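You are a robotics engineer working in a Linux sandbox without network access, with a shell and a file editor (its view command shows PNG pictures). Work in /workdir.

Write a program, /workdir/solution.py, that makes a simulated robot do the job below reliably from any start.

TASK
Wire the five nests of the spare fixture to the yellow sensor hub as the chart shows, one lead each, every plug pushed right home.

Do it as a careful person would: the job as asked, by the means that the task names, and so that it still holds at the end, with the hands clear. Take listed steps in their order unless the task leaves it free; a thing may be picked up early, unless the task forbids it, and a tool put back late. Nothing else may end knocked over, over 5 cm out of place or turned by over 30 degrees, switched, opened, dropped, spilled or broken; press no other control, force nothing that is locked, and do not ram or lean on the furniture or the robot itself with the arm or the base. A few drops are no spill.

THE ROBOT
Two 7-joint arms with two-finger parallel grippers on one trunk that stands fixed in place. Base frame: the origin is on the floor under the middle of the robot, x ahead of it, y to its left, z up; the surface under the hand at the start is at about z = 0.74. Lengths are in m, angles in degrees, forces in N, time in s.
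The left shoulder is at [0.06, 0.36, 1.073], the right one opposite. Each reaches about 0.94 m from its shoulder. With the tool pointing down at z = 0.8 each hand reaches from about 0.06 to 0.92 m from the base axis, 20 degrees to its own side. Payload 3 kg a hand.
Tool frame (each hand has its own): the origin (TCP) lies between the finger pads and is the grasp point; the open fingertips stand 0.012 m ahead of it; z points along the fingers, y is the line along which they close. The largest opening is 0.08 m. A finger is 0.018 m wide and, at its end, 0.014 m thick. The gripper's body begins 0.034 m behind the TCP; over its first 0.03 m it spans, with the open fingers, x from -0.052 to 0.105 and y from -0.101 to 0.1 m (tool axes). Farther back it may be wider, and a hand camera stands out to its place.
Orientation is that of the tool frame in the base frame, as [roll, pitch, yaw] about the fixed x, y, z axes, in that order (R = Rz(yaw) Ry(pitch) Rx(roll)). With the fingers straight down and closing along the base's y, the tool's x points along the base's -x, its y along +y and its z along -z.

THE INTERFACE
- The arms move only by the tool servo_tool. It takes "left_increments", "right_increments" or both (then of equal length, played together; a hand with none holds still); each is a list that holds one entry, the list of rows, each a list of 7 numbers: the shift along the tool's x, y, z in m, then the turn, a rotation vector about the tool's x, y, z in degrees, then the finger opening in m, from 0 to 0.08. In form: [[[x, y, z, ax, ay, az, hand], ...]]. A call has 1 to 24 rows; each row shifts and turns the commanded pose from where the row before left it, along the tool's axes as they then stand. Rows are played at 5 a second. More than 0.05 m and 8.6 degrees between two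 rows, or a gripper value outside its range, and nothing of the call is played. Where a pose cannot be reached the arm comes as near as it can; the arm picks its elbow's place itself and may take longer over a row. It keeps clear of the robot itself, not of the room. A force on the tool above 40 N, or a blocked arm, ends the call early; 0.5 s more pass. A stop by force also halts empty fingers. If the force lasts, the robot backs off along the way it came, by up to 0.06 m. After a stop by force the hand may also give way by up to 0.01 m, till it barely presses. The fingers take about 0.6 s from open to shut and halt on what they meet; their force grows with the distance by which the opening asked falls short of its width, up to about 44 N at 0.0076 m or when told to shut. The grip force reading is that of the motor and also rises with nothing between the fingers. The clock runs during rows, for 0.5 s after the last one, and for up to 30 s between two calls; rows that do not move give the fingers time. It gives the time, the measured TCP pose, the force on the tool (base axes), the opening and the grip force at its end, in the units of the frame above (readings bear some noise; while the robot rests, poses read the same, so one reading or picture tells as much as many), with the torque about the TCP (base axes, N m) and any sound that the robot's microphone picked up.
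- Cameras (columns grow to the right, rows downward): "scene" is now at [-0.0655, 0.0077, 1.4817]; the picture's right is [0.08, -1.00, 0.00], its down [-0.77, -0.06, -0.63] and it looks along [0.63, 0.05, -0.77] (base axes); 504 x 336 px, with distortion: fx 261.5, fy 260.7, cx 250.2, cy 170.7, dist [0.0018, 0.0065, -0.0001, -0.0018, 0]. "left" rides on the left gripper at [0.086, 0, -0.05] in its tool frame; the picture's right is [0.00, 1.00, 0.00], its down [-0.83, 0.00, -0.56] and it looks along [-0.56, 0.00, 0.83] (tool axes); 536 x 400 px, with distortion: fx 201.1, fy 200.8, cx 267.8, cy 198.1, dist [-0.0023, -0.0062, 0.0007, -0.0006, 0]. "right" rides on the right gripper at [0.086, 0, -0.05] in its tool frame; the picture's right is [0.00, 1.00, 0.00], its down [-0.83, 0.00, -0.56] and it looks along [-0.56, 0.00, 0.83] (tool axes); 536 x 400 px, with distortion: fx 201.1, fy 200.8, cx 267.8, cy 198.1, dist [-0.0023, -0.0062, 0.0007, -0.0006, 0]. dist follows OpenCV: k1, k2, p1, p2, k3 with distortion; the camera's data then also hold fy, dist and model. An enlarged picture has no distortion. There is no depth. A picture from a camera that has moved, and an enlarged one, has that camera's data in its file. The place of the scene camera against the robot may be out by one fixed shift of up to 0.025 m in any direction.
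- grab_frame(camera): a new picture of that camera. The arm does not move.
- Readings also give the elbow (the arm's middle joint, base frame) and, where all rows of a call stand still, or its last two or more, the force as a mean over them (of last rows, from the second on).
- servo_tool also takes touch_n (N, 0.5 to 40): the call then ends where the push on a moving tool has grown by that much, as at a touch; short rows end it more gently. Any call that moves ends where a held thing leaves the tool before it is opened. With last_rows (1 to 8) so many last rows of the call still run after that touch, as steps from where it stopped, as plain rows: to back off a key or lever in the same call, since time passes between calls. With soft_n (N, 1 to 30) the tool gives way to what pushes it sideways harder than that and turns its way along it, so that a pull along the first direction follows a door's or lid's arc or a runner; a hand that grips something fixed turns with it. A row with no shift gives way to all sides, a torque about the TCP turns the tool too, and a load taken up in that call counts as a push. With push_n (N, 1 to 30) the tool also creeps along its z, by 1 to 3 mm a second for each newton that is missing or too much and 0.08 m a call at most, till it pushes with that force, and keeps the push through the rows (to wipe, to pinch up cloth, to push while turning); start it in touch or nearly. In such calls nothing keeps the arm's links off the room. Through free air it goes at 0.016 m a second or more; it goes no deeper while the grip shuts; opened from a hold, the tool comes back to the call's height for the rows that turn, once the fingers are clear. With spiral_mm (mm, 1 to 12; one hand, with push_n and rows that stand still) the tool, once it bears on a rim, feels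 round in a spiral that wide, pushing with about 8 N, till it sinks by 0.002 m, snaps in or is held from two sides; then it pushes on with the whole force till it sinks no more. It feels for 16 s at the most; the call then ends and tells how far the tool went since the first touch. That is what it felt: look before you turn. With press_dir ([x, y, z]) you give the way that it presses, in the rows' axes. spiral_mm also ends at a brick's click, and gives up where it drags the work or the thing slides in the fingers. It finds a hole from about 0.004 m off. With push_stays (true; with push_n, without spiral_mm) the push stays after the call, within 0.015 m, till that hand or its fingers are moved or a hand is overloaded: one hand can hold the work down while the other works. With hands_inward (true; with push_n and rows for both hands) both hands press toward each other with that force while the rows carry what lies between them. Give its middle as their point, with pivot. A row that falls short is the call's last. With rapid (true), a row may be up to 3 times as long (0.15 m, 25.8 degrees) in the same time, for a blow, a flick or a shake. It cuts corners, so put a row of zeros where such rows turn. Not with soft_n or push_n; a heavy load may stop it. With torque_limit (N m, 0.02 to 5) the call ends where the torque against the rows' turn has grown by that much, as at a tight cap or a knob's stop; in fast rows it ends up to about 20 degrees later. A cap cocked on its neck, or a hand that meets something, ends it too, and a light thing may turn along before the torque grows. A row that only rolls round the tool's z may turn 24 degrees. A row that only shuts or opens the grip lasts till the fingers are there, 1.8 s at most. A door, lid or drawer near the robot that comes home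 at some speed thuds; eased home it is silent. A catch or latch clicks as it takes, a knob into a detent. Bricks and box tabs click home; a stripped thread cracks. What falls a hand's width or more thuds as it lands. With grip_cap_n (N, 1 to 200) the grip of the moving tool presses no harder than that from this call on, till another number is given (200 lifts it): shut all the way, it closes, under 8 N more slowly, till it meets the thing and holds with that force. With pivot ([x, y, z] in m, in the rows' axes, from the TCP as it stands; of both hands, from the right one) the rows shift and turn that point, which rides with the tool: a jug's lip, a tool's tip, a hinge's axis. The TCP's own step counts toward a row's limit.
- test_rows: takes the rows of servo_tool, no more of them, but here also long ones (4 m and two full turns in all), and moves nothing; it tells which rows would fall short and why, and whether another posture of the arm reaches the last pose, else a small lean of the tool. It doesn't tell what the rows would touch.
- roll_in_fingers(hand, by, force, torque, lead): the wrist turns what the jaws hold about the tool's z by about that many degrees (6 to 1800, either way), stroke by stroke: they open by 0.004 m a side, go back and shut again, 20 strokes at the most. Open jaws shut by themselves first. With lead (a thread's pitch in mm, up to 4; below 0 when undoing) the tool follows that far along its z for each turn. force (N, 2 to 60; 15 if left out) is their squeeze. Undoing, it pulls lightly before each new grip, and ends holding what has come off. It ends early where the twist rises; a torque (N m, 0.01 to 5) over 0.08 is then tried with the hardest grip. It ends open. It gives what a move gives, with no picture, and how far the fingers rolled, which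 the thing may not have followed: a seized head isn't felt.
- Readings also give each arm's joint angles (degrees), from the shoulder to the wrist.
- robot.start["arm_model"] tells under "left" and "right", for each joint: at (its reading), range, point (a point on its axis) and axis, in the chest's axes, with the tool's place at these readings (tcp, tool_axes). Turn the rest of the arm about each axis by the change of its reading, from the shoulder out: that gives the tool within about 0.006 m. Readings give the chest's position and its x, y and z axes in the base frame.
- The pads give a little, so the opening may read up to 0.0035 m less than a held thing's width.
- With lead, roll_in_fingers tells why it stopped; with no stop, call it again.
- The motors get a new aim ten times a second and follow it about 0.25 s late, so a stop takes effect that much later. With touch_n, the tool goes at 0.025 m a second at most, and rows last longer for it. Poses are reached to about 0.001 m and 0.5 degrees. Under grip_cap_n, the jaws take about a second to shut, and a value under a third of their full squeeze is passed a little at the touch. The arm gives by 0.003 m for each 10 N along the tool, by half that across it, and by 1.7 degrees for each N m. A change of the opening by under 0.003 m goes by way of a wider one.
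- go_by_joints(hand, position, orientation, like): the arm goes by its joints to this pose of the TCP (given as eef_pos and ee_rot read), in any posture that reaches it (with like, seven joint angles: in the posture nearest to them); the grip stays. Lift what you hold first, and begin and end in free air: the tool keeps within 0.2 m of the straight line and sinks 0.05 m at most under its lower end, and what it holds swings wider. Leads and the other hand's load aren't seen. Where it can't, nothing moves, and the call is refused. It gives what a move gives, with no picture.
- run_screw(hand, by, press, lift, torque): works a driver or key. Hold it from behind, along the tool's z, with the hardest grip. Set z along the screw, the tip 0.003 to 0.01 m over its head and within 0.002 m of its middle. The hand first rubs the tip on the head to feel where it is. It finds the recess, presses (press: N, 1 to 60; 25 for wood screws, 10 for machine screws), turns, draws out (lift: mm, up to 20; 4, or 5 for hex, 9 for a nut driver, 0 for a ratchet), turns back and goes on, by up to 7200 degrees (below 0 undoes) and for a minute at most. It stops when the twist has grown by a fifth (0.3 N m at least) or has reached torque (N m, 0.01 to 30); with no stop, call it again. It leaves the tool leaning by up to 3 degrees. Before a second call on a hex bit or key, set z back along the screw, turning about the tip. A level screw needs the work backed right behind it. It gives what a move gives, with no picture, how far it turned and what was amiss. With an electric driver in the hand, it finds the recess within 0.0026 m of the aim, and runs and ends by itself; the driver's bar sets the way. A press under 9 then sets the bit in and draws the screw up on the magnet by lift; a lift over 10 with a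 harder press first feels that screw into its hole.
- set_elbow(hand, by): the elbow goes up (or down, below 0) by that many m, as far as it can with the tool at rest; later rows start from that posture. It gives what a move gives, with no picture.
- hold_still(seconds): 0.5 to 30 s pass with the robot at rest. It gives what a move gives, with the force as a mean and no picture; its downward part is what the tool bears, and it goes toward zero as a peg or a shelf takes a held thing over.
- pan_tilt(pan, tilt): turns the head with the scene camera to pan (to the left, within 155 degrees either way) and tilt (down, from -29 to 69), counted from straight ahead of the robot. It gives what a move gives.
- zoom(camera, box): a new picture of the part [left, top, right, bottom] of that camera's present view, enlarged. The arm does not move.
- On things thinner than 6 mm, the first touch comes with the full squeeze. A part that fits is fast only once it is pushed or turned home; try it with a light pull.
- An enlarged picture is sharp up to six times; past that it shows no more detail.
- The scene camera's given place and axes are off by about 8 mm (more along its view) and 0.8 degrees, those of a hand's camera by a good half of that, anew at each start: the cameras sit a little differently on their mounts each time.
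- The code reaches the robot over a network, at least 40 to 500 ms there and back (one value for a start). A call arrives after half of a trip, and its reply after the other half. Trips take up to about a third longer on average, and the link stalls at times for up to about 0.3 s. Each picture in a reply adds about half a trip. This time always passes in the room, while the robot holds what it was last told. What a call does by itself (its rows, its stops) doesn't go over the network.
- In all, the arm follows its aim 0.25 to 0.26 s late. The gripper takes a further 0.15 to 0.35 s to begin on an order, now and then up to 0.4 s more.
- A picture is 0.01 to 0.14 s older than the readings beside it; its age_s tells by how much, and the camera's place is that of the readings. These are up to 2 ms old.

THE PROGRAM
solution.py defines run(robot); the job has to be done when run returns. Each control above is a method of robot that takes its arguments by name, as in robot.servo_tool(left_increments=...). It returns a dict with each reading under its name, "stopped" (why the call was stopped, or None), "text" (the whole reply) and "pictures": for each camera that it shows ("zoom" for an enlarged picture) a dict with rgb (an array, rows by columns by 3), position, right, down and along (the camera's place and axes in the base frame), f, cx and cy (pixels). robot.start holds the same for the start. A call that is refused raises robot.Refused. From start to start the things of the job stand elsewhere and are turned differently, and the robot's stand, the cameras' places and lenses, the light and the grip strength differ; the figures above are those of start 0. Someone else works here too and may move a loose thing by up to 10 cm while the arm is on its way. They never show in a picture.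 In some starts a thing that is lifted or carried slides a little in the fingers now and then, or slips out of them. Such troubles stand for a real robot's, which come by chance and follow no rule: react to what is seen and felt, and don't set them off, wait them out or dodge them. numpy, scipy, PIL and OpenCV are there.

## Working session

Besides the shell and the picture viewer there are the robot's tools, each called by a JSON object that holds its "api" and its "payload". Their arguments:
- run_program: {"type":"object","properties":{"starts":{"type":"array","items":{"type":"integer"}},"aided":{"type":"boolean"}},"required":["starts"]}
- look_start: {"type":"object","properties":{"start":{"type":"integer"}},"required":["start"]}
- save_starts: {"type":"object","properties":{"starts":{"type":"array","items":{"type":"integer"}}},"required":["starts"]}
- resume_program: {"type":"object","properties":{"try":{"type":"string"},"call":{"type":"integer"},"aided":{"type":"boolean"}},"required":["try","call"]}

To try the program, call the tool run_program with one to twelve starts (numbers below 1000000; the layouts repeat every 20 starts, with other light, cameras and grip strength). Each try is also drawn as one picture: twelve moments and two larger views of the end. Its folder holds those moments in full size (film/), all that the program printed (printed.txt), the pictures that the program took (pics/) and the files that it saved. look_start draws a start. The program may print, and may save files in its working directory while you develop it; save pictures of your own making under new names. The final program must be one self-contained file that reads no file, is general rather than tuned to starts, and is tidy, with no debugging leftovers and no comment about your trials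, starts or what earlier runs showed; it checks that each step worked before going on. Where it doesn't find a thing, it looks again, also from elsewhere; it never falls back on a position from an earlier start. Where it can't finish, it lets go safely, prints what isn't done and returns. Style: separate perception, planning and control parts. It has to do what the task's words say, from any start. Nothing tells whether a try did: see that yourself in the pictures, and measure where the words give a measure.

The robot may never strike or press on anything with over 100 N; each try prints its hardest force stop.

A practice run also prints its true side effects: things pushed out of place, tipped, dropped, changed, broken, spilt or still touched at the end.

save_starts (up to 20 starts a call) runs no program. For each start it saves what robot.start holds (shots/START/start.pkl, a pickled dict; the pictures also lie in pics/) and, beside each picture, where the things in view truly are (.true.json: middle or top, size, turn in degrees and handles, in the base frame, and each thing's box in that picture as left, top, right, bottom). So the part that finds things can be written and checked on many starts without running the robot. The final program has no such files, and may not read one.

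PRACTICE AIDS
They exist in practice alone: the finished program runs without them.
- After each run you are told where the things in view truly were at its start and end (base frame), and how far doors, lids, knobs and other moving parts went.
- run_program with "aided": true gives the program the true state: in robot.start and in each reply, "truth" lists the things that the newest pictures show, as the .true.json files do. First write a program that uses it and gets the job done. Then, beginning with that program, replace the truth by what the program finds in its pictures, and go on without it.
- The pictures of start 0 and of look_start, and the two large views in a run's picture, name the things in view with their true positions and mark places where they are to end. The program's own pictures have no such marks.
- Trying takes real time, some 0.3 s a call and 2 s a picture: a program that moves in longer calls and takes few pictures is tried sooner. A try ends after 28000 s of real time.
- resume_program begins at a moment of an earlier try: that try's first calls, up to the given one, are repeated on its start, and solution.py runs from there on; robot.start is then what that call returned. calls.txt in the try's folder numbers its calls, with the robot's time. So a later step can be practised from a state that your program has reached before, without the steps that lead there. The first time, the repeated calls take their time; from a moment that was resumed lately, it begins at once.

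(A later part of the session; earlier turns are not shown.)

View /workdir/tmp/m.png

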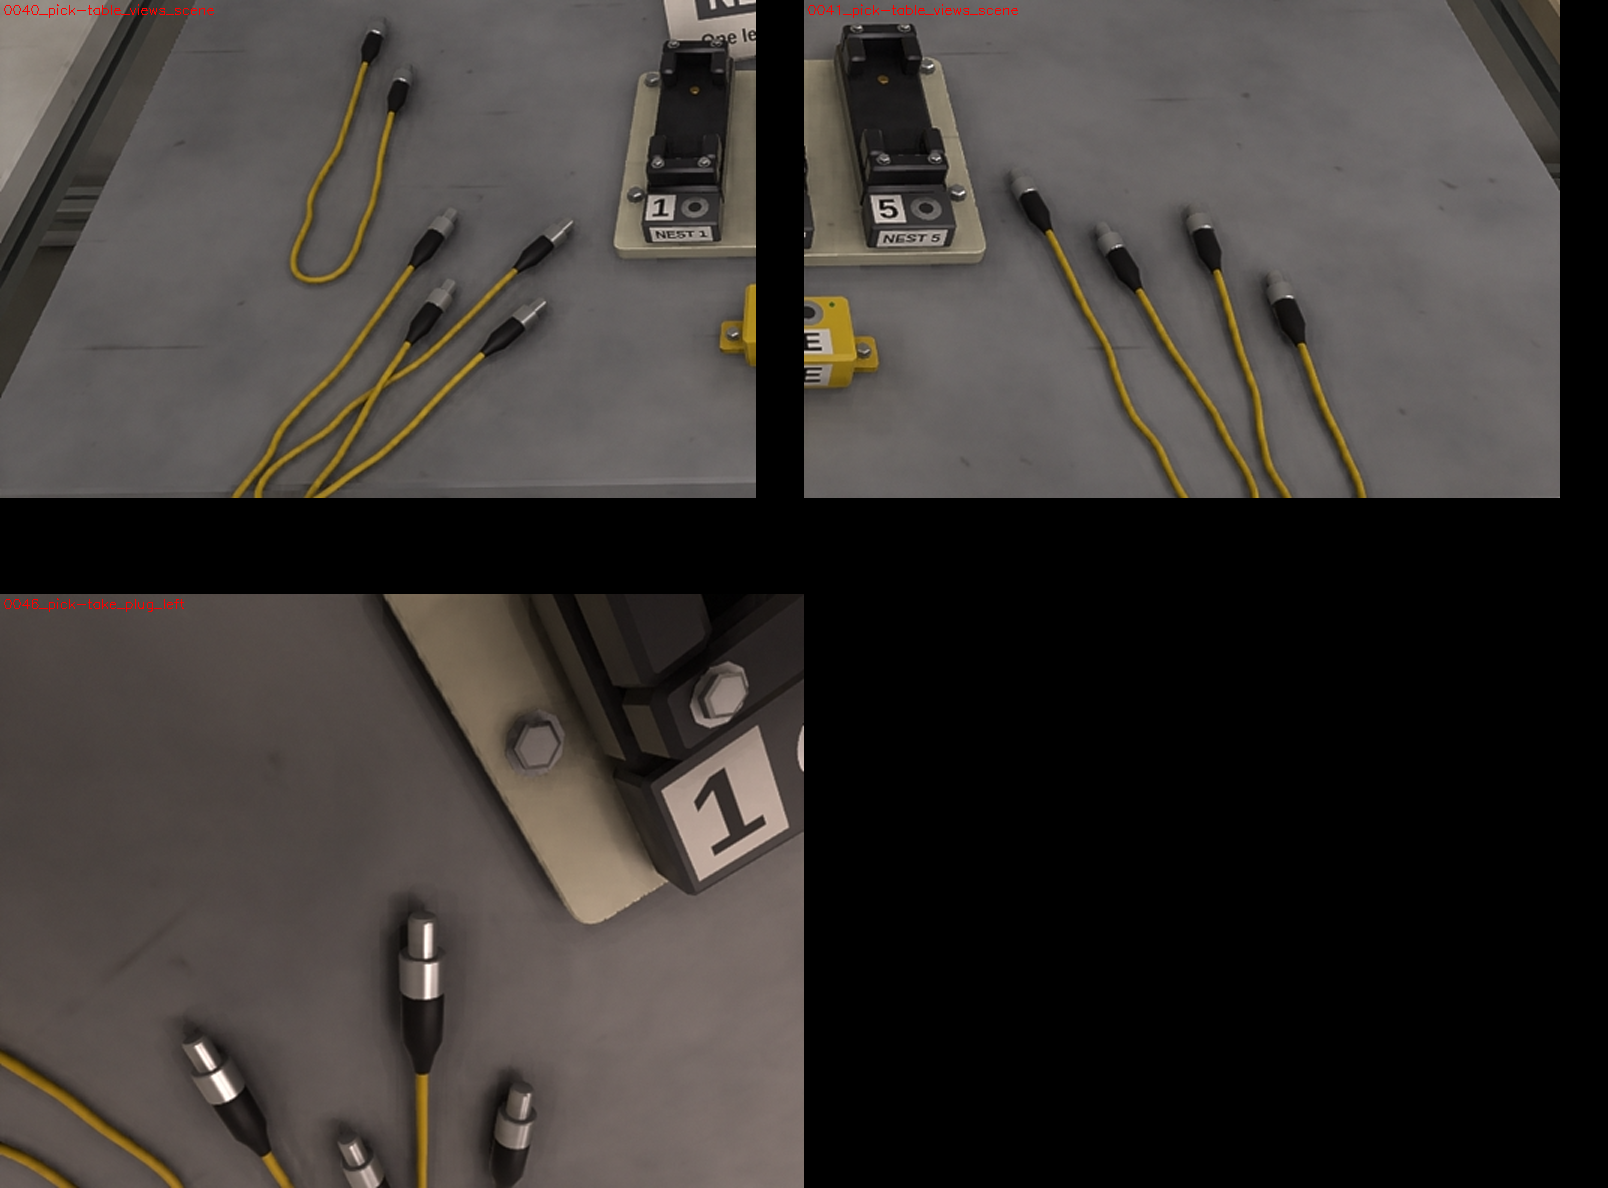

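```bash
cd /workdir && wc -l src/*.py && cat build.sh && cat src/0_head.py && cat src/1_perc.py
```

```text
   53 src/0_head.py
  521 src/1_perc.py
  339 src/2_plan.py
  126 src/3_ctl.py
  506 src/4_job.py
   75 src/dev.py
   79 src/x1.py
   20 src/x2.py
    5 src/x3.py
    7 src/x4.py
 1731 total
#!/bin/bash
cd /workdir
if [ "$1" = final ]; then cat src/0_head.py src/1_perc.py src/2_plan.py src/3_ctl.py src/4_job.py > solution.py
else cat src/0_head.py src/1_perc.py src/2_plan.py src/3_ctl.py src/4_job.py $1 src/dev.py > solution.py; fi
python3 -c "exec(open('solution.py').read())"
"""Wire the five nests of the spare fixture to the sensor hub, as the chart shows.

Each lead is lifted by one plug, so that the other one hangs straight down. The free hand takes
the hanging plug at a slant that suits the upright sockets; then the hands change places and the
first hand does likewise. The plugs are measured in the fingers, pushed home and tried by a pull.
Lengths are in metres, angles in degrees, forces in newtons.
"""
from contextlib import suppress
from dataclasses import dataclass, replace
from itertools import product

import cv2
import numpy as np
from scipy.ndimage import maximum_filter
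from scipy.optimize import least_squares, linear_sum_assignment
from scipy.spatial.transform import Rotation

HANDS = ("left", "right")
SIDE = {"left": 1, "right": -1}
OTHER = {"left": "right", "right": "left"}
UP = np.array([0.0, 0.0, 1.0])
FINGERS_DOWN = np.diag([-1.0, 1.0, -1.0])
SHOULDER = {hand: np.array([0.06, 0.36 * SIDE[hand], 1.073]) for hand in HANDS}
ARM_LENGTH, WRIST_BEHIND, WRIST_ASIDE = 0.719, 0.207, 0.088

TABLE_Z = 0.74
SOCKET_HEIGHT = 0.034
NEST_PITCH, HUB_PITCH = 0.093, 0.054
PLUG_LENGTH, PLUG_RADIUS, PIN_LENGTH = 0.058, 0.007, 0.012


def unit(vectors):
    vectors = np.asarray(vectors, float)
    return vectors / np.linalg.norm(vectors, axis=-1, keepdims=True)


def level(heading):
    """The horizontal direction at this heading."""
    angle = np.radians(heading)
    return np.stack([np.cos(angle), np.sin(angle), np.zeros_like(angle)], axis=-1)


def heading_of(vector):
    return np.degrees(np.arctan2(vector[1], vector[0]))


def wrapped(angle, near):
    """The same direction as `angle`, within half a turn of `near`."""
    return near + (angle - near + 180) % 360 - 180


class Trouble(Exception):
    """A step did not work."""


# -------------------------------------------------------------------------------- perception

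class View:
    """A picture with its camera. `error` shifts and turns the camera along its own axes."""

    def __init__(self, picture, error=np.zeros(6)):
        self.picture = picture
        self.rgb = picture["rgb"]
        given = np.array([picture["right"], picture["down"], picture["along"]], float)
        self.eye = np.array(picture["position"], float) + error[:3] @ given
        self.axes = Rotation.from_rotvec(error[3:]).as_matrix() @ given

    def project(self, points):
        seen = (np.asarray(points, float) - self.eye) @ self.axes.T
        depth = np.maximum(seen[..., 2], 1e-3)
        x, y = np.clip(seen[..., 0] / depth, -2, 2), np.clip(seen[..., 1] / depth, -2, 2)
        k1, k2, p1, p2, k3 = self.picture.get("dist", np.zeros(5))
        r2 = x * x + y * y
        bend = 1 + r2 * (k1 + r2 * (k2 + r2 * k3))
        u = x * bend + 2 * p1 * x * y + p2 * (r2 + 2 * x * x)
        v = y * bend + 2 * p2 * x * y + p1 * (r2 + 2 * y * y)
        f = self.picture["f"]
        return np.stack([u * f + self.picture["cx"], v * self.picture.get("fy", f) + self.picture["cy"]], -1)

    def shows(self, points):
        pixels = self.project(points)
        return np.all((pixels >= 0) & (pixels <= np.array(self.rgb.shape[1::-1]) - 1), axis=-1)

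    def colours(self, points):
        """The colours that the picture shows at these points of the room."""
        pixels = self.project(points).astype(np.float32)
        flat = np.pad(pixels.reshape(-1, 2), ((0, -pixels[..., 0].size % 1000), (0, 0)))
        found = cv2.remap(self.rgb.astype(np.float32), flat.reshape(-1, 1000, 2), None,
                          cv2.INTER_LINEAR, borderMode=cv2.BORDER_REPLICATE)
        return found.reshape(-1, 3)[:pixels[..., 0].size].reshape(*pixels.shape[:-1], 3)

    def on_table(self, pixels):
        """The points of the table that an enlarged picture shows at these pixels."""
        flat = (pixels - [self.picture["cx"], self.picture["cy"]]) / self.picture["f"]
        rays = flat @ self.axes[:2] + self.axes[2]
        return self.eye + rays * (TABLE_Z - self.eye[2]) / rays[:, 2:]

    def cable_at(self, points):
        return yellowness(self.colours(points)) > 0.12

    def upright(self):
        """An enlarged picture, turned round if it stands on its head."""
        if self.axes[1] @ UP < 0:
            return self
        height, width = self.rgb.shape[:2]
        return View({**self.picture, "rgb": self.rgb[::-1, ::-1].copy(), "position": self.eye,
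                     "right": -self.axes[0], "down": -self.axes[1], "along": self.axes[2],
                     "cx": width - 1 - self.picture["cx"], "cy": height - 1 - self.picture["cy"]})


def zoom_box(pixels, shape, margin):
    size = np.array(shape[1::-1], float)
    low, high = pixels.min(0), pixels.max(0)
    half = size / 2 * np.clip(((high - low) / size).max() * margin, 1 / 6, 1)
    middle = np.clip((low + high) / 2, half, size - half)
    return [int(round(edge)) for edge in (*(middle - half), *(middle + half))]


def plane_grid(middle, reach, step):
    """Points of a level plane around `middle`, as an array of x by y by 3."""
    xs, ys = (np.arange(-r, r, step) for r in reach)
    return middle + np.stack(np.meshgrid(xs, ys, [0.0], indexing="ij"), -1)[:, :, 0]


def yellowness(rgb):
    rgb = np.asarray(rgb, np.float32)
    return (np.minimum(rgb[..., 0], rgb[..., 1]) - rgb[..., 2]) / (rgb.sum(-1) + 30)


def brightness(rgb):
    return np.log(rgb.mean(-1) + 10)


def outlines(mask):
    return cv2.findContours(mask.astype(np.uint8), cv2.RETR_EXTERNAL, cv2.CHAIN_APPROX_NONE)[0]


def find_hub(view):
    """The rough middle of the hub, a yellow bar on the table, or None."""
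    step = 0.002
    grid = plane_grid(np.array([0.6, 0, TABLE_Z + 0.025]), (0.35, 0.6), step)
    mask = ((yellowness(view.colours(grid)) > 0.17) & view.shows(grid)).astype(np.uint8)
    mask = cv2.morphologyEx(mask, cv2.MORPH_OPEN, np.ones((5, 5)))
    mask = cv2.morphologyEx(mask, cv2.MORPH_CLOSE, np.ones((19, 19)))
    bars = []
    for outline in outlines(mask):
        (column, row), sides, _ = cv2.minAreaRect(outline)
        misfit = abs(max(sides) * step - 5.4 * HUB_PITCH) + abs(min(sides) * step - 0.075)
        bars.append((misfit, int(row), int(column)))
    return grid[min(bars)[1:]] if bars and min(bars)[0] < 0.1 else None


# The chart seen flat: a yellow label's width, height, pitch and left edge; the sheet's corners.
CHART_LABEL = (150, 54, 70, 420)
CHART_SHEET = ((102, 418), (607, 418), (607, -66), (102, -66))


def find_chart_labels(rgb):
    """The corners of the chart's five yellow labels, from the top down, or None."""
    labels = []
    for outline in outlines(yellowness(rgb) > 0.17):
        points = cv2.convexHull(outline)[:, 0].astype(np.float32)
        sides = cv2.minAreaRect(points)[1]
        if min(sides) >= 4 and 1.5 < max(sides) / min(sides) < 6 \
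                and cv2.contourArea(outline) > 0.45 * sides[0] * sides[1]:
            spread = (points - points.mean(0)) / np.ptp(points, axis=0)
            corners = [points[np.argmax(spread @ way)] for way in ((-1, -1), (1, -1), (1, 1), (-1, 1))]
            labels.append((np.array(corners), max(sides)))
    for top, width in sorted(labels, key=lambda label: label[0][:, 1].mean()):
        stack = [top]
        for corners, size in sorted(labels, key=lambda label: label[0][:, 1].mean()):
            across, down = (corners - stack[-1]).mean(0) / width
            if abs(across) < 0.25 and 0.15 < down < 0.75 and 0.7 < size / width < 1.3:
                stack.append(corners)
        if len(stack) == 5:
            return np.array(stack)
    return None


def glyph_shape(mask):
    """The last character in a mask of writing, at a standard size and with unit norm."""
    boxes = [cv2.boundingRect(outline) for outline in outlines(mask)]
    boxes = [box for box in boxes if 0.35 < box[3] / mask.shape[0] < 0.95]
    if not boxes:
        return np.zeros(20 * 28)
    x, y, width, height = max(boxes)
    glyph = mask[y:y + height, x:x + width].astype(np.float32)
    glyph = cv2.GaussianBlur(cv2.resize(glyph, (20, 28), interpolation=cv2.INTER_AREA), (0, 0), 1.2)
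    return unit(glyph.ravel() - glyph.mean() + 1e-9)


def read_characters(masks, alphabet):
    """For each mask the index of its last character in the alphabet (each once), or None."""
    models = [glyph_shape(cv2.putText(np.zeros((100, 100), np.uint8), character, (15, 80),
                                      cv2.FONT_HERSHEY_SIMPLEX, 2.6, 1, 11)) for character in alphabet]
    likeness = np.array([glyph_shape(mask) for mask in masks]) @ np.array(models).T
    rows, found = linear_sum_assignment(likeness, maximize=True)
    return found if np.sort(likeness[rows, found])[1] > 0.45 else None


def chart_homography(rgb):
    """The map from the picture to the chart's sheet seen flat, or None."""
    labels = find_chart_labels(rgb)
    if labels is None:
        return None
    width, height, pitch, lead_in = CHART_LABEL
    flat = np.array([[(lead_in + x, 20 + pitch * row + y) for x, y in
                      ((0, 0), (width, 0), (width, height), (0, height))] for row in range(5)], np.float32)
    return cv2.findHomography(labels.reshape(-1, 2), flat.reshape(-1, 2))[0]


def chart_corners(homography):
    """The sheet's corners in the picture: bottom left, bottom right, top right, top left."""
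    return cv2.perspectiveTransform(np.float32([CHART_SHEET]), np.linalg.inv(homography))[0]


def read_chart(rgb, homography):
    """The chart's lines as pairs of (nest, hub socket), both counted from 0, or None."""
    width, height, pitch, lead_in = CHART_LABEL
    grey = cv2.warpPerspective(rgb, homography, (lead_in + width, 40 + 5 * pitch))[..., 0]
    paper = np.median(grey[:, lead_in - 40:lead_in - 10])
    letters, digits = [], []
    for row in range(5):
        line = grey[20 + pitch * row:20 + pitch * row + height]
        label = line[2:-2, lead_in + 4:-4]
        letters.append(label < 0.62 * np.percentile(label, 75))
        plates = [cv2.boundingRect(outline) for outline in outlines(cv2.morphologyEx(
            (line[:, :lead_in - 10] < 0.62 * paper).astype(np.uint8), cv2.MORPH_OPEN, np.ones((7, 7))))]
        plates = [plate for plate in plates if plate[3] > 0.6 * height]
        if not plates:
            return None
        x, y, across, tall = max(plates)
        label = line[y + 2:y + tall - 2, max(x + across - width, 0):x + across - 4]
        digits.append(label > 0.62 * paper)
    nests, sockets = read_characters(digits, "12345"), read_characters(letters, "ABCDE")
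    return None if nests is None or sockets is None else sorted(zip(nests.tolist(), sockets.tolist()))


def centre_ring(view, middle):
    """Fit a socket's two circles. Gives their middle, or None where they are not clean."""
    ways, radii = level(np.arange(0, 360, 7.5)), np.arange(0.002, 0.0135, 0.00025)
    design = np.block([[ways[:, :2], np.ones((48, 1)), np.zeros((48, 1))],
                       [ways[:, :2], np.zeros((48, 1)), np.ones((48, 1))]])
    for _ in range(3):
        blue = view.colours(middle + ways[:, None] * radii[:, None])[..., 2]
        slope = np.gradient(cv2.GaussianBlur(blue, (9, 1), 1.5), axis=1)
        weights = [np.maximum(sign * slope, 0) ** 2 * np.exp(-((radii - radius) / 0.002) ** 2) + 1e-9
                   for radius, sign in ((0.005, 1), (0.01, -1))]
        edges = 1000 * np.concatenate([weight @ radii / weight.sum(1) for weight in weights])
        fit = least_squares(lambda q: design @ q - edges, [0, 0, 5, 10], loss="soft_l1", f_scale=0.15)
        middle = middle + np.append(fit.x[:2], 0) / 1000
    return middle if np.median(abs(fit.fun)) < 0.22 else None


def find_rings(view, around):
    """Middles of the sockets (bright rings round dark holes) that the view shows near a place."""
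    grid = plane_grid(np.append(around[:2], TABLE_Z + SOCKET_HEIGHT), (0.15, 0.3), 0.001)
    blue = cv2.GaussianBlur(np.log(view.colours(grid)[..., 2] + 12), (0, 0), 0.8)

    def moved(by):
        return cv2.warpAffine(blue, np.float32([[1, 0, by[0]], [0, 1, by[1]]]), blue.shape[::-1],
                              borderMode=cv2.BORDER_REPLICATE)

    contrasts = [np.minimum(moved(7.5 * way) - moved(2.5 * way), 2 * (moved(7.5 * way) - moved(12 * way)))
                 for way in level(np.arange(0, 360, 22.5))]
    score = np.sort(contrasts, axis=0)[4:9].mean(0)
    peaks = grid[(score == maximum_filter(score, 9)) & (score > 0.18) & view.shows(grid)]
    rings = [centre_ring(view, peak) for peak in peaks]
    return [ring for ring in rings if ring is not None]


def find_row(rings, pitch, middle):
    """The five evenly spaced places, from the left, that most of the rings lie at, or None."""
    rings, best, row = np.array(rings), 0, None
    for a in rings:
        for b in rings:
            steps = np.linalg.norm(b - a) / pitch
            if round(steps) not in (2, 3, 4) or abs(steps - round(steps)) > 0.1 or b[1] > a[1]:
                continue
            for first in range(round(steps) - 4, 1):
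                places = a + np.arange(first, first + 5)[:, None] * unit(b - a) * pitch
                near = np.linalg.norm(rings - places[:, None], axis=2) < 0.012
                seen = near.sum(1)
                merit = np.minimum(seen, 2).sum() + 0.01 * seen.sum() - np.linalg.norm(places[2] - middle) / pitch
                if np.count_nonzero(seen) >= 3 and merit > best:
                    best, row = merit, places
    return row


def locate_sockets(sightings, hub):
    """Fit both rows of sockets, and the errors of the hand cameras, to what these have seen.

    `sightings` lists (hand, view, rings). Gives (the ten sockets, errors by hand), or None.
    """
    rings = [ring for _, _, found in sightings for ring in found]
    hub_row = find_row(rings, HUB_PITCH, hub) if rings else None
    if hub_row is None:
        return None
    others = [ring for ring in rings if np.linalg.norm(hub_row - ring, axis=1).min() > 0.03]
    nest_row = find_row(others, NEST_PITCH, hub_row[2])
    if nest_row is None:
        return None
    guess = np.vstack([nest_row, hub_row])
    matches = []
    for hand, view, found in sightings:
        found = [ring for ring in found if np.linalg.norm(guess - ring, axis=1).min() < 0.018]
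        if len(found) >= 3:
            matches.append((HANDS.index(hand), view.picture, view.project(found),
                            [np.linalg.norm(guess - ring, axis=1).argmin() for ring in found]))
    if any(sum(match[0] == index for match in matches) < 3 for index in (0, 1)):
        return None

    def sockets(q):
        rows = q[12:].reshape(2, 2, 3)
        return guess + np.vstack([shift + np.arange(-2, 3)[:, None] * step for shift, step in rows])

    def misfit(q):
        pixels = [View(picture, q[6 * index:6 * index + 6]).project(sockets(q)[which]) - seen
                  for index, picture, seen, which in matches]
        return np.concatenate([np.vstack(pixels).ravel(), q[:12] * np.tile([20] * 3 + [10] * 3, 2)])

    fit = least_squares(misfit, np.zeros(24), loss="soft_l1", f_scale=0.2, x_scale=0.001)
    if np.median(abs(fit.fun)) > 0.3:
        return None
    return sockets(fit.x), dict(zip(HANDS, fit.x[:12].reshape(2, 6)))


@dataclass
class Plug:
    """A plug's middle, and the unit vector from there to its tip."""
    middle: np.ndarray
    axis: np.ndarray

    def at(self, behind_tip):
        return self.middle + np.multiply.outer(PLUG_LENGTH / 2 - np.asarray(behind_tip), self.axis)


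def plug_likeness(view, middles, axes):
    """How well each guess shows a bright collar, a black body and a yellow cable (good from 1)."""
    across = unit(np.cross(axes, middles - view.eye))

    def colours(places):
        behind, aside = np.array(places).T / 1000
        return view.colours(middles[:, None] + (PLUG_LENGTH / 2 - behind)[:, None] * axes[:, None]
                            + aside[:, None] * across[:, None])

    body = brightness(colours([(29, -3.5), (29, 3.5), (35, 0), (42, -3.5), (42, 3.5), (49, 0), (54.5, 0)]))
    body = (body.mean(1) + np.sort(body)[:, -2]) / 2
    collar = np.sort(brightness(colours([(15, 0), (18, -3), (18, 3), (22, -3), (22, 3)])))[:, 1] - body
    flanks = brightness(colours([(behind, sign * aside) for sign in (-1, 1) for behind, aside in
                                 ((30, 10), (40, 10), (50, 8.5), (56, 7))])) - body[:, None]
    cable = yellowness(colours([(61.5, 0), (65, 0)])).mean(1) - np.maximum(
        yellowness(colours([(54, 0), (18, 0)])).max(1), 0)
    signs = np.stack([collar / 0.5, np.sort(flanks)[:, 3:6].mean(1) / 0.4, cable / 0.08])
    seen = view.shows(middles + 0.02 * axes) & view.shows(middles - 0.035 * axes)
    return np.where(seen, np.minimum(signs.min(0), 1.5) + 0.05 * (signs.sum(0) + flanks.mean(1)), 0)


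PLUG_SIDES = np.array([(3, 4.5), (6, 4.5), (9, 4.5), (14.5, 7.5), (17, 7.5), (20, 7.5), (23, 7.5), (29, 7),
                       (35, 7), (41, 7), (48, 5.6), (51, 4.6), (53.5, 4.05), (56, 3.5)]) / 1000


def plug_outline(plug, eye):
    """Points of a plug's outline as seen from `eye`, the ways across it, and which way it darkens."""
    across = unit(np.cross(plug.axis, plug.middle - eye))
    near = np.cross(plug.axis, across)
    near *= np.sign(near @ (eye - plug.middle))
    behind, radius = PLUG_SIDES.T
    lean = radius[:, None] / ((eye - plug.middle) @ near)
    points = [plug.at(behind) + radius[:, None] * (sign * across * np.sqrt(1 - lean ** 2) + lean * near)
              for sign in (-1, 1)]
    ways = [np.tile(sign * across, (len(behind), 1)) for sign in (-1, 1)]
    black = [behind > 0.0253] * 2
    for behind, radius, outward, silhouette in ((0, 0.0036, 1, True), (0.0253, 0.0069, 1, False),
                                                (PLUG_LENGTH, 0.0031, -1, False)):
        facing = np.sign(outward * plug.axis @ (eye - plug.at(behind))) if silhouette else -1
        turn = np.radians([-35, -12, 12, 35])[:, None]
        points.append(plug.at(behind) + radius * (np.sin(turn) * across - facing * np.cos(turn) * near))
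        ways.append(np.tile(outward * plug.axis, (4, 1)))
        black.append([not silhouette] * 4)
    return np.vstack(points), np.vstack(ways), np.concatenate(black)


def find_edges(view, plug, reach):
    """The edges that the view shows within `reach` of a plug's outline, with a weight for each."""
    points, ways, black = plug_outline(plug, view.eye)
    along = unit(np.cross(ways, points - view.eye))
    offsets = np.linspace(-1.5, 1.5, 41) * reach
    strips = view.colours(points[:, None, None] + offsets[:, None, None] * ways[:, None, None]
                          + np.linspace(-0.0006, 0.0006, 3)[:, None] * along[:, None, None]).mean(2)
    slope = np.gradient(cv2.GaussianBlur(np.sqrt(strips + 5), (7, 1), 1.2), axis=1)
    strength = np.where(black[:, None], np.maximum(slope.mean(2), 0), np.sqrt((slope ** 2).mean(2)))
    peak = np.argmax(strength * np.exp(-(offsets / reach) ** 2), axis=1)
    window = strength ** 2 * (abs(np.arange(41) - peak[:, None]) <= 4) + 1e-12
    found = points + (window @ offsets / window.sum(1))[:, None] * ways
    normals = unit(np.cross(along, found - view.eye))
    trust = np.where(black | (reach < 0.0018), 1, 0.3)
    return found, normals, np.minimum(np.sqrt(window.sum(1)) / 0.4, 1) * view.shows(found) * trust


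def fit_plug(views, guess, shift_slack, turn_slack):
    """Fit the plug's shape to its edges. The slacks tell how far the guess may be off, by axis.

    Gives the plug and the share of its outline that has an edge close by.
    """
    slack = np.concatenate([shift_slack, np.radians(turn_slack)])

    def posed(q):
        return Plug(guess.middle + q[:3] * slack[:3], Rotation.from_rotvec(q[3:] * slack[3:]).apply(guess.axis))

    def misses(q):
        return np.concatenate([((plug_outline(posed(q), view.eye)[0] - found) * normals).sum(1)
                               for view, (found, normals, _) in zip(views, edges)])

    q = np.zeros(6)
    for reach in (0.003, 0.002, 0.0015, 0.001, 0.001):
        edges = [find_edges(view, posed(q), reach) for view in views]
        weights = np.concatenate([weight for _, _, weight in edges])
        for _ in range(3):
            miss = misses(q)
            trust = weights / (reach / 5) / np.sqrt(1 + (miss / (reach / 5)) ** 2)
            slopes = np.stack([(misses(q + step) - miss) / 1e-3 for step in np.eye(6) * 1e-3], 1)
            q = q - np.linalg.lstsq(np.vstack([slopes * trust[:, None], np.eye(6)]),
                                    np.concatenate([miss * trust, q]), rcond=None)[0]
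    return posed(q), np.mean((abs(misses(q)) < 0.0005) * (weights > 0.3))


def best_guesses(view, middles, axes, apart):
    """The likeliest plugs among all pairs of middles and axes, no two of them close together."""
    if not len(middles):
        return []
    likeness = np.array([plug_likeness(view, middles, np.tile(axis, (len(middles), 1))) for axis in axes])
    merit, plugs = likeness.max(0), []
    while merit.max() > 1:
        best = merit.argmax()
        plugs.append(Plug(middles[best], axes[likeness[:, best].argmax()]))
        merit[np.linalg.norm(middles - middles[best], axis=1) < apart] = 0
    return plugs


def find_lying_plugs(view, around, reach):
    """The plugs that lie on the table near a place."""
    grid = plane_grid(np.append(around[:2], TABLE_Z + PLUG_RADIUS), reach, 0.002)
    colours = view.colours(grid)
    light = brightness(colours)
    likely = (maximum_filter(yellowness(colours), 41) > 0.1) & (maximum_filter(light, 15) - light > 0.4)
    guesses = best_guesses(view, grid[likely & view.shows(grid)], level(np.arange(0, 360, 7.5)), 0.012)
    fits = [fit_plug([view], guess, (0.004, 0.004, 0.0005), (2, 2, 8)) for guess in guesses]
    return [plug for plug, share in fits if share > 0.45]


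def tilted(plug, eye, angle):
    """The plug that looks as long from `eye`, but is tilted toward it by this angle."""
    sight = plug.middle - eye
    axis = Rotation.from_rotvec(angle * unit(np.cross(sight, plug.axis)), degrees=True).apply(plug.axis)
    scale = np.linalg.norm(np.cross(axis, sight)) / np.linalg.norm(np.cross(plug.axis, sight))
    return Plug(eye + scale * sight, axis)


def best_fit(views, guesses, shift_slack, turn_slack):
    return max((fit_plug(views, guess, shift_slack, turn_slack) for guess in guesses), key=lambda fit: fit[1])


def find_hanging_plug(view, around, reach, tilt_slack):
    """The plug that hangs, tip down, near a place, or None. A bent cable makes it hang crooked."""
    distance = np.linalg.norm(around - view.eye)
    ahead = unit(around - view.eye)
    across = unit(np.cross(ahead, UP))
    spread = np.arange(-reach, reach, 0.002)
    rays = unit(ahead * distance + spread[:, None, None] * across + spread[:, None] * np.cross(across, ahead))
    rays = rays.reshape(-1, 3)
    rays = rays[brightness(view.colours(view.eye + rays)) < np.log(70)]
    depths = np.geomspace(max(distance - reach, 0.06), distance + reach + 0.04, 11)
    middles = view.eye + (depths[:, None, None] * rays).reshape(-1, 3)
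    axes = unit([tilt * across - UP for tilt in np.linspace(-0.6, 0.6, 9)])
    slacks = [0.02] * 3, [tilt_slack] * 3
    for guess in best_guesses(view, middles, axes, 0.03)[:4]:
        plug, _ = best_fit([view], [tilted(guess, view.eye, n * tilt_slack) for n in (0, -1.3, -2.6, 1.5)], *slacks)
        plug, share = fit_plug([view], plug, *slacks)
        if share > 0.5 and np.linalg.norm(plug.middle - around) < 1.4 * reach:
            return plug
    return None


def find_cable(views, around, reach):
    """Points near a place that all the views show as cable, and the cable's direction at each."""
    grid = plane_grid(np.append(around[:2], TABLE_Z + 0.0025), (reach, reach), 0.002).reshape(-1, 3)
    points = (grid + np.arange(0, 0.12, 0.002)[:, None, None] * UP).reshape(-1, 3)
    for view in views:
        points = points[view.cable_at(points) & view.shows(points)] if len(points) else points
    found = []
    for point in points[::max(len(points) // 80, 1)]:
        near = points[np.linalg.norm(points - point, axis=1) < 0.012]
        if len(near) > 8:
            spread, ways = np.linalg.eigh(np.cov(near.T))
            if spread[2] > 4 * spread[1]:
                found.append((near.mean(0), ways[:, 2]))
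    return found


def find_held_plug(views, known=None):
    """The plug between the fingers, from views in the tool's frame, or None.

    `known` is how it lay before; that is preferred unless the views speak clearly against it.
    """
    middles = np.stack(np.meshgrid(np.arange(-0.014, 0.021, 0.002), np.arange(-0.001, 0.0011, 0.001),
                                   np.arange(-0.004, 0.027, 0.0015)), -1).reshape(-1, 3)
    axes = [np.array([np.sin(slant), 0, np.cos(slant)]) for slant in np.radians((8, 16, 24, 32, 40))]
    guesses = [guess for axis in axes for guess in best_guesses(views[-1], middles, [axis], 1)]
    guesses += [Plug(np.array([x, 0, depth]), axes[2]) for x in (-0.005, 0.002) for depth in (0.008, 0.012, 0.016)]
    guesses += [Plug(np.array([x, 0, depth]), axes[3]) for x in (-0.011, -0.005, 0.008) for depth in (0.008, 0.013)]
    plug, share = best_fit(views, guesses, (0.01, 0.002, 0.01), (3, 12, 3))
    if known:
        same, same_share = fit_plug(views, known, (0.0004, 0.001, 0.0004), (2, 1, 2))
        if same_share > share - 0.1:
            plug, share = same, same_share
    return plug if share > (0.45 if len(views) > 1 else 0.6) else None


def socket_state(view, mouth):
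    """Whether a plug is "home" or "raised" in this socket or it is "empty"; None if it is hidden."""
    guesses = [Plug(mouth + (PLUG_LENGTH / 2 - depth) * UP, -UP) for depth in (PIN_LENGTH, 0.007, 0.002)]
    plug, share = best_fit([view], guesses, (0.001, 0.001, 0.004), (2, 2, 2))
    if share > 0.4:
        return "home" if mouth[2] - plug.at(0)[2] > PIN_LENGTH - 0.0025 else "raised"
    return None if centre_ring(view, mouth) is None else "empty"


class Cameras:
    """Takes pictures, aimed at places of the room, and keeps the cameras' fitted errors."""

    def __init__(self, robot, arms):
        self.robot, self.arms = robot, arms
        self.errors = {camera: np.zeros(6) for camera in (*HANDS, "scene")}
        self.scene = robot.start["pictures"]["scene"]
        self.mounts = {}
        for hand in HANDS:
            picture, pose = robot.start["pictures"][hand], arms.pose[hand]
            self.mounts[hand] = {way: np.array(picture[way]) @ pose.axes for way in ("right", "down", "along")}
            self.mounts[hand]["position"] = pose.to_tool(picture["position"])

    def frame(self, camera):
        return View(self.robot.grab_frame(camera=camera)["pictures"][camera], self.errors[camera])

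    def turn_head(self, pan, tilt):
        self.robot.pan_tilt(pan=pan, tilt=tilt)
        self.scene = self.frame("scene").picture

    def whole(self, camera):
        """The camera's last known whole view: that of a hand in the tool's frame."""
        picture = self.scene if camera == "scene" else {**self.robot.start["pictures"][camera], **self.mounts[camera]}
        return View(picture, self.errors[camera])

    def finger_hides(self, hand, place):
        """Whether an open finger, which looks much like a plug's body, is in line with this place."""
        eye = self.mounts[hand]["position"]
        fingers = unit([[0, 0.047, 0], [0, -0.047, 0]] - eye)
        return (fingers @ unit(self.arms.pose[hand].to_tool(place) - eye)).max() > np.cos(np.radians(9))

    def zoom(self, camera, points, margin=1.1):
        """An enlarged picture that holds these points of the room."""
        whole = self.whole(camera)
        pixels = whole.project(points if camera == "scene" else self.arms.pose[camera].to_tool(points))
        picture = self.robot.zoom(camera=camera, box=zoom_box(pixels, whole.rgb.shape, margin))["pictures"]["zoom"]
        return View(picture, self.errors[camera])

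    def around(self, camera, middle, reach):
        """An enlarged picture of a box in the room, given by its middle and half its sides."""
        return self.zoom(camera, middle + np.array(list(product((-1, 1), repeat=3))) * reach, 1)

    def in_fingers(self, hand):
        """An enlarged picture of what the fingers hold, with its camera in the tool's frame."""
        span = self.arms.pose[hand].to_base([[-0.02, 0, -0.026], [0.022, 0, 0.046]])
        return View({**self.zoom(hand, span).picture, **self.mounts[hand]}, self.errors[hand])
```

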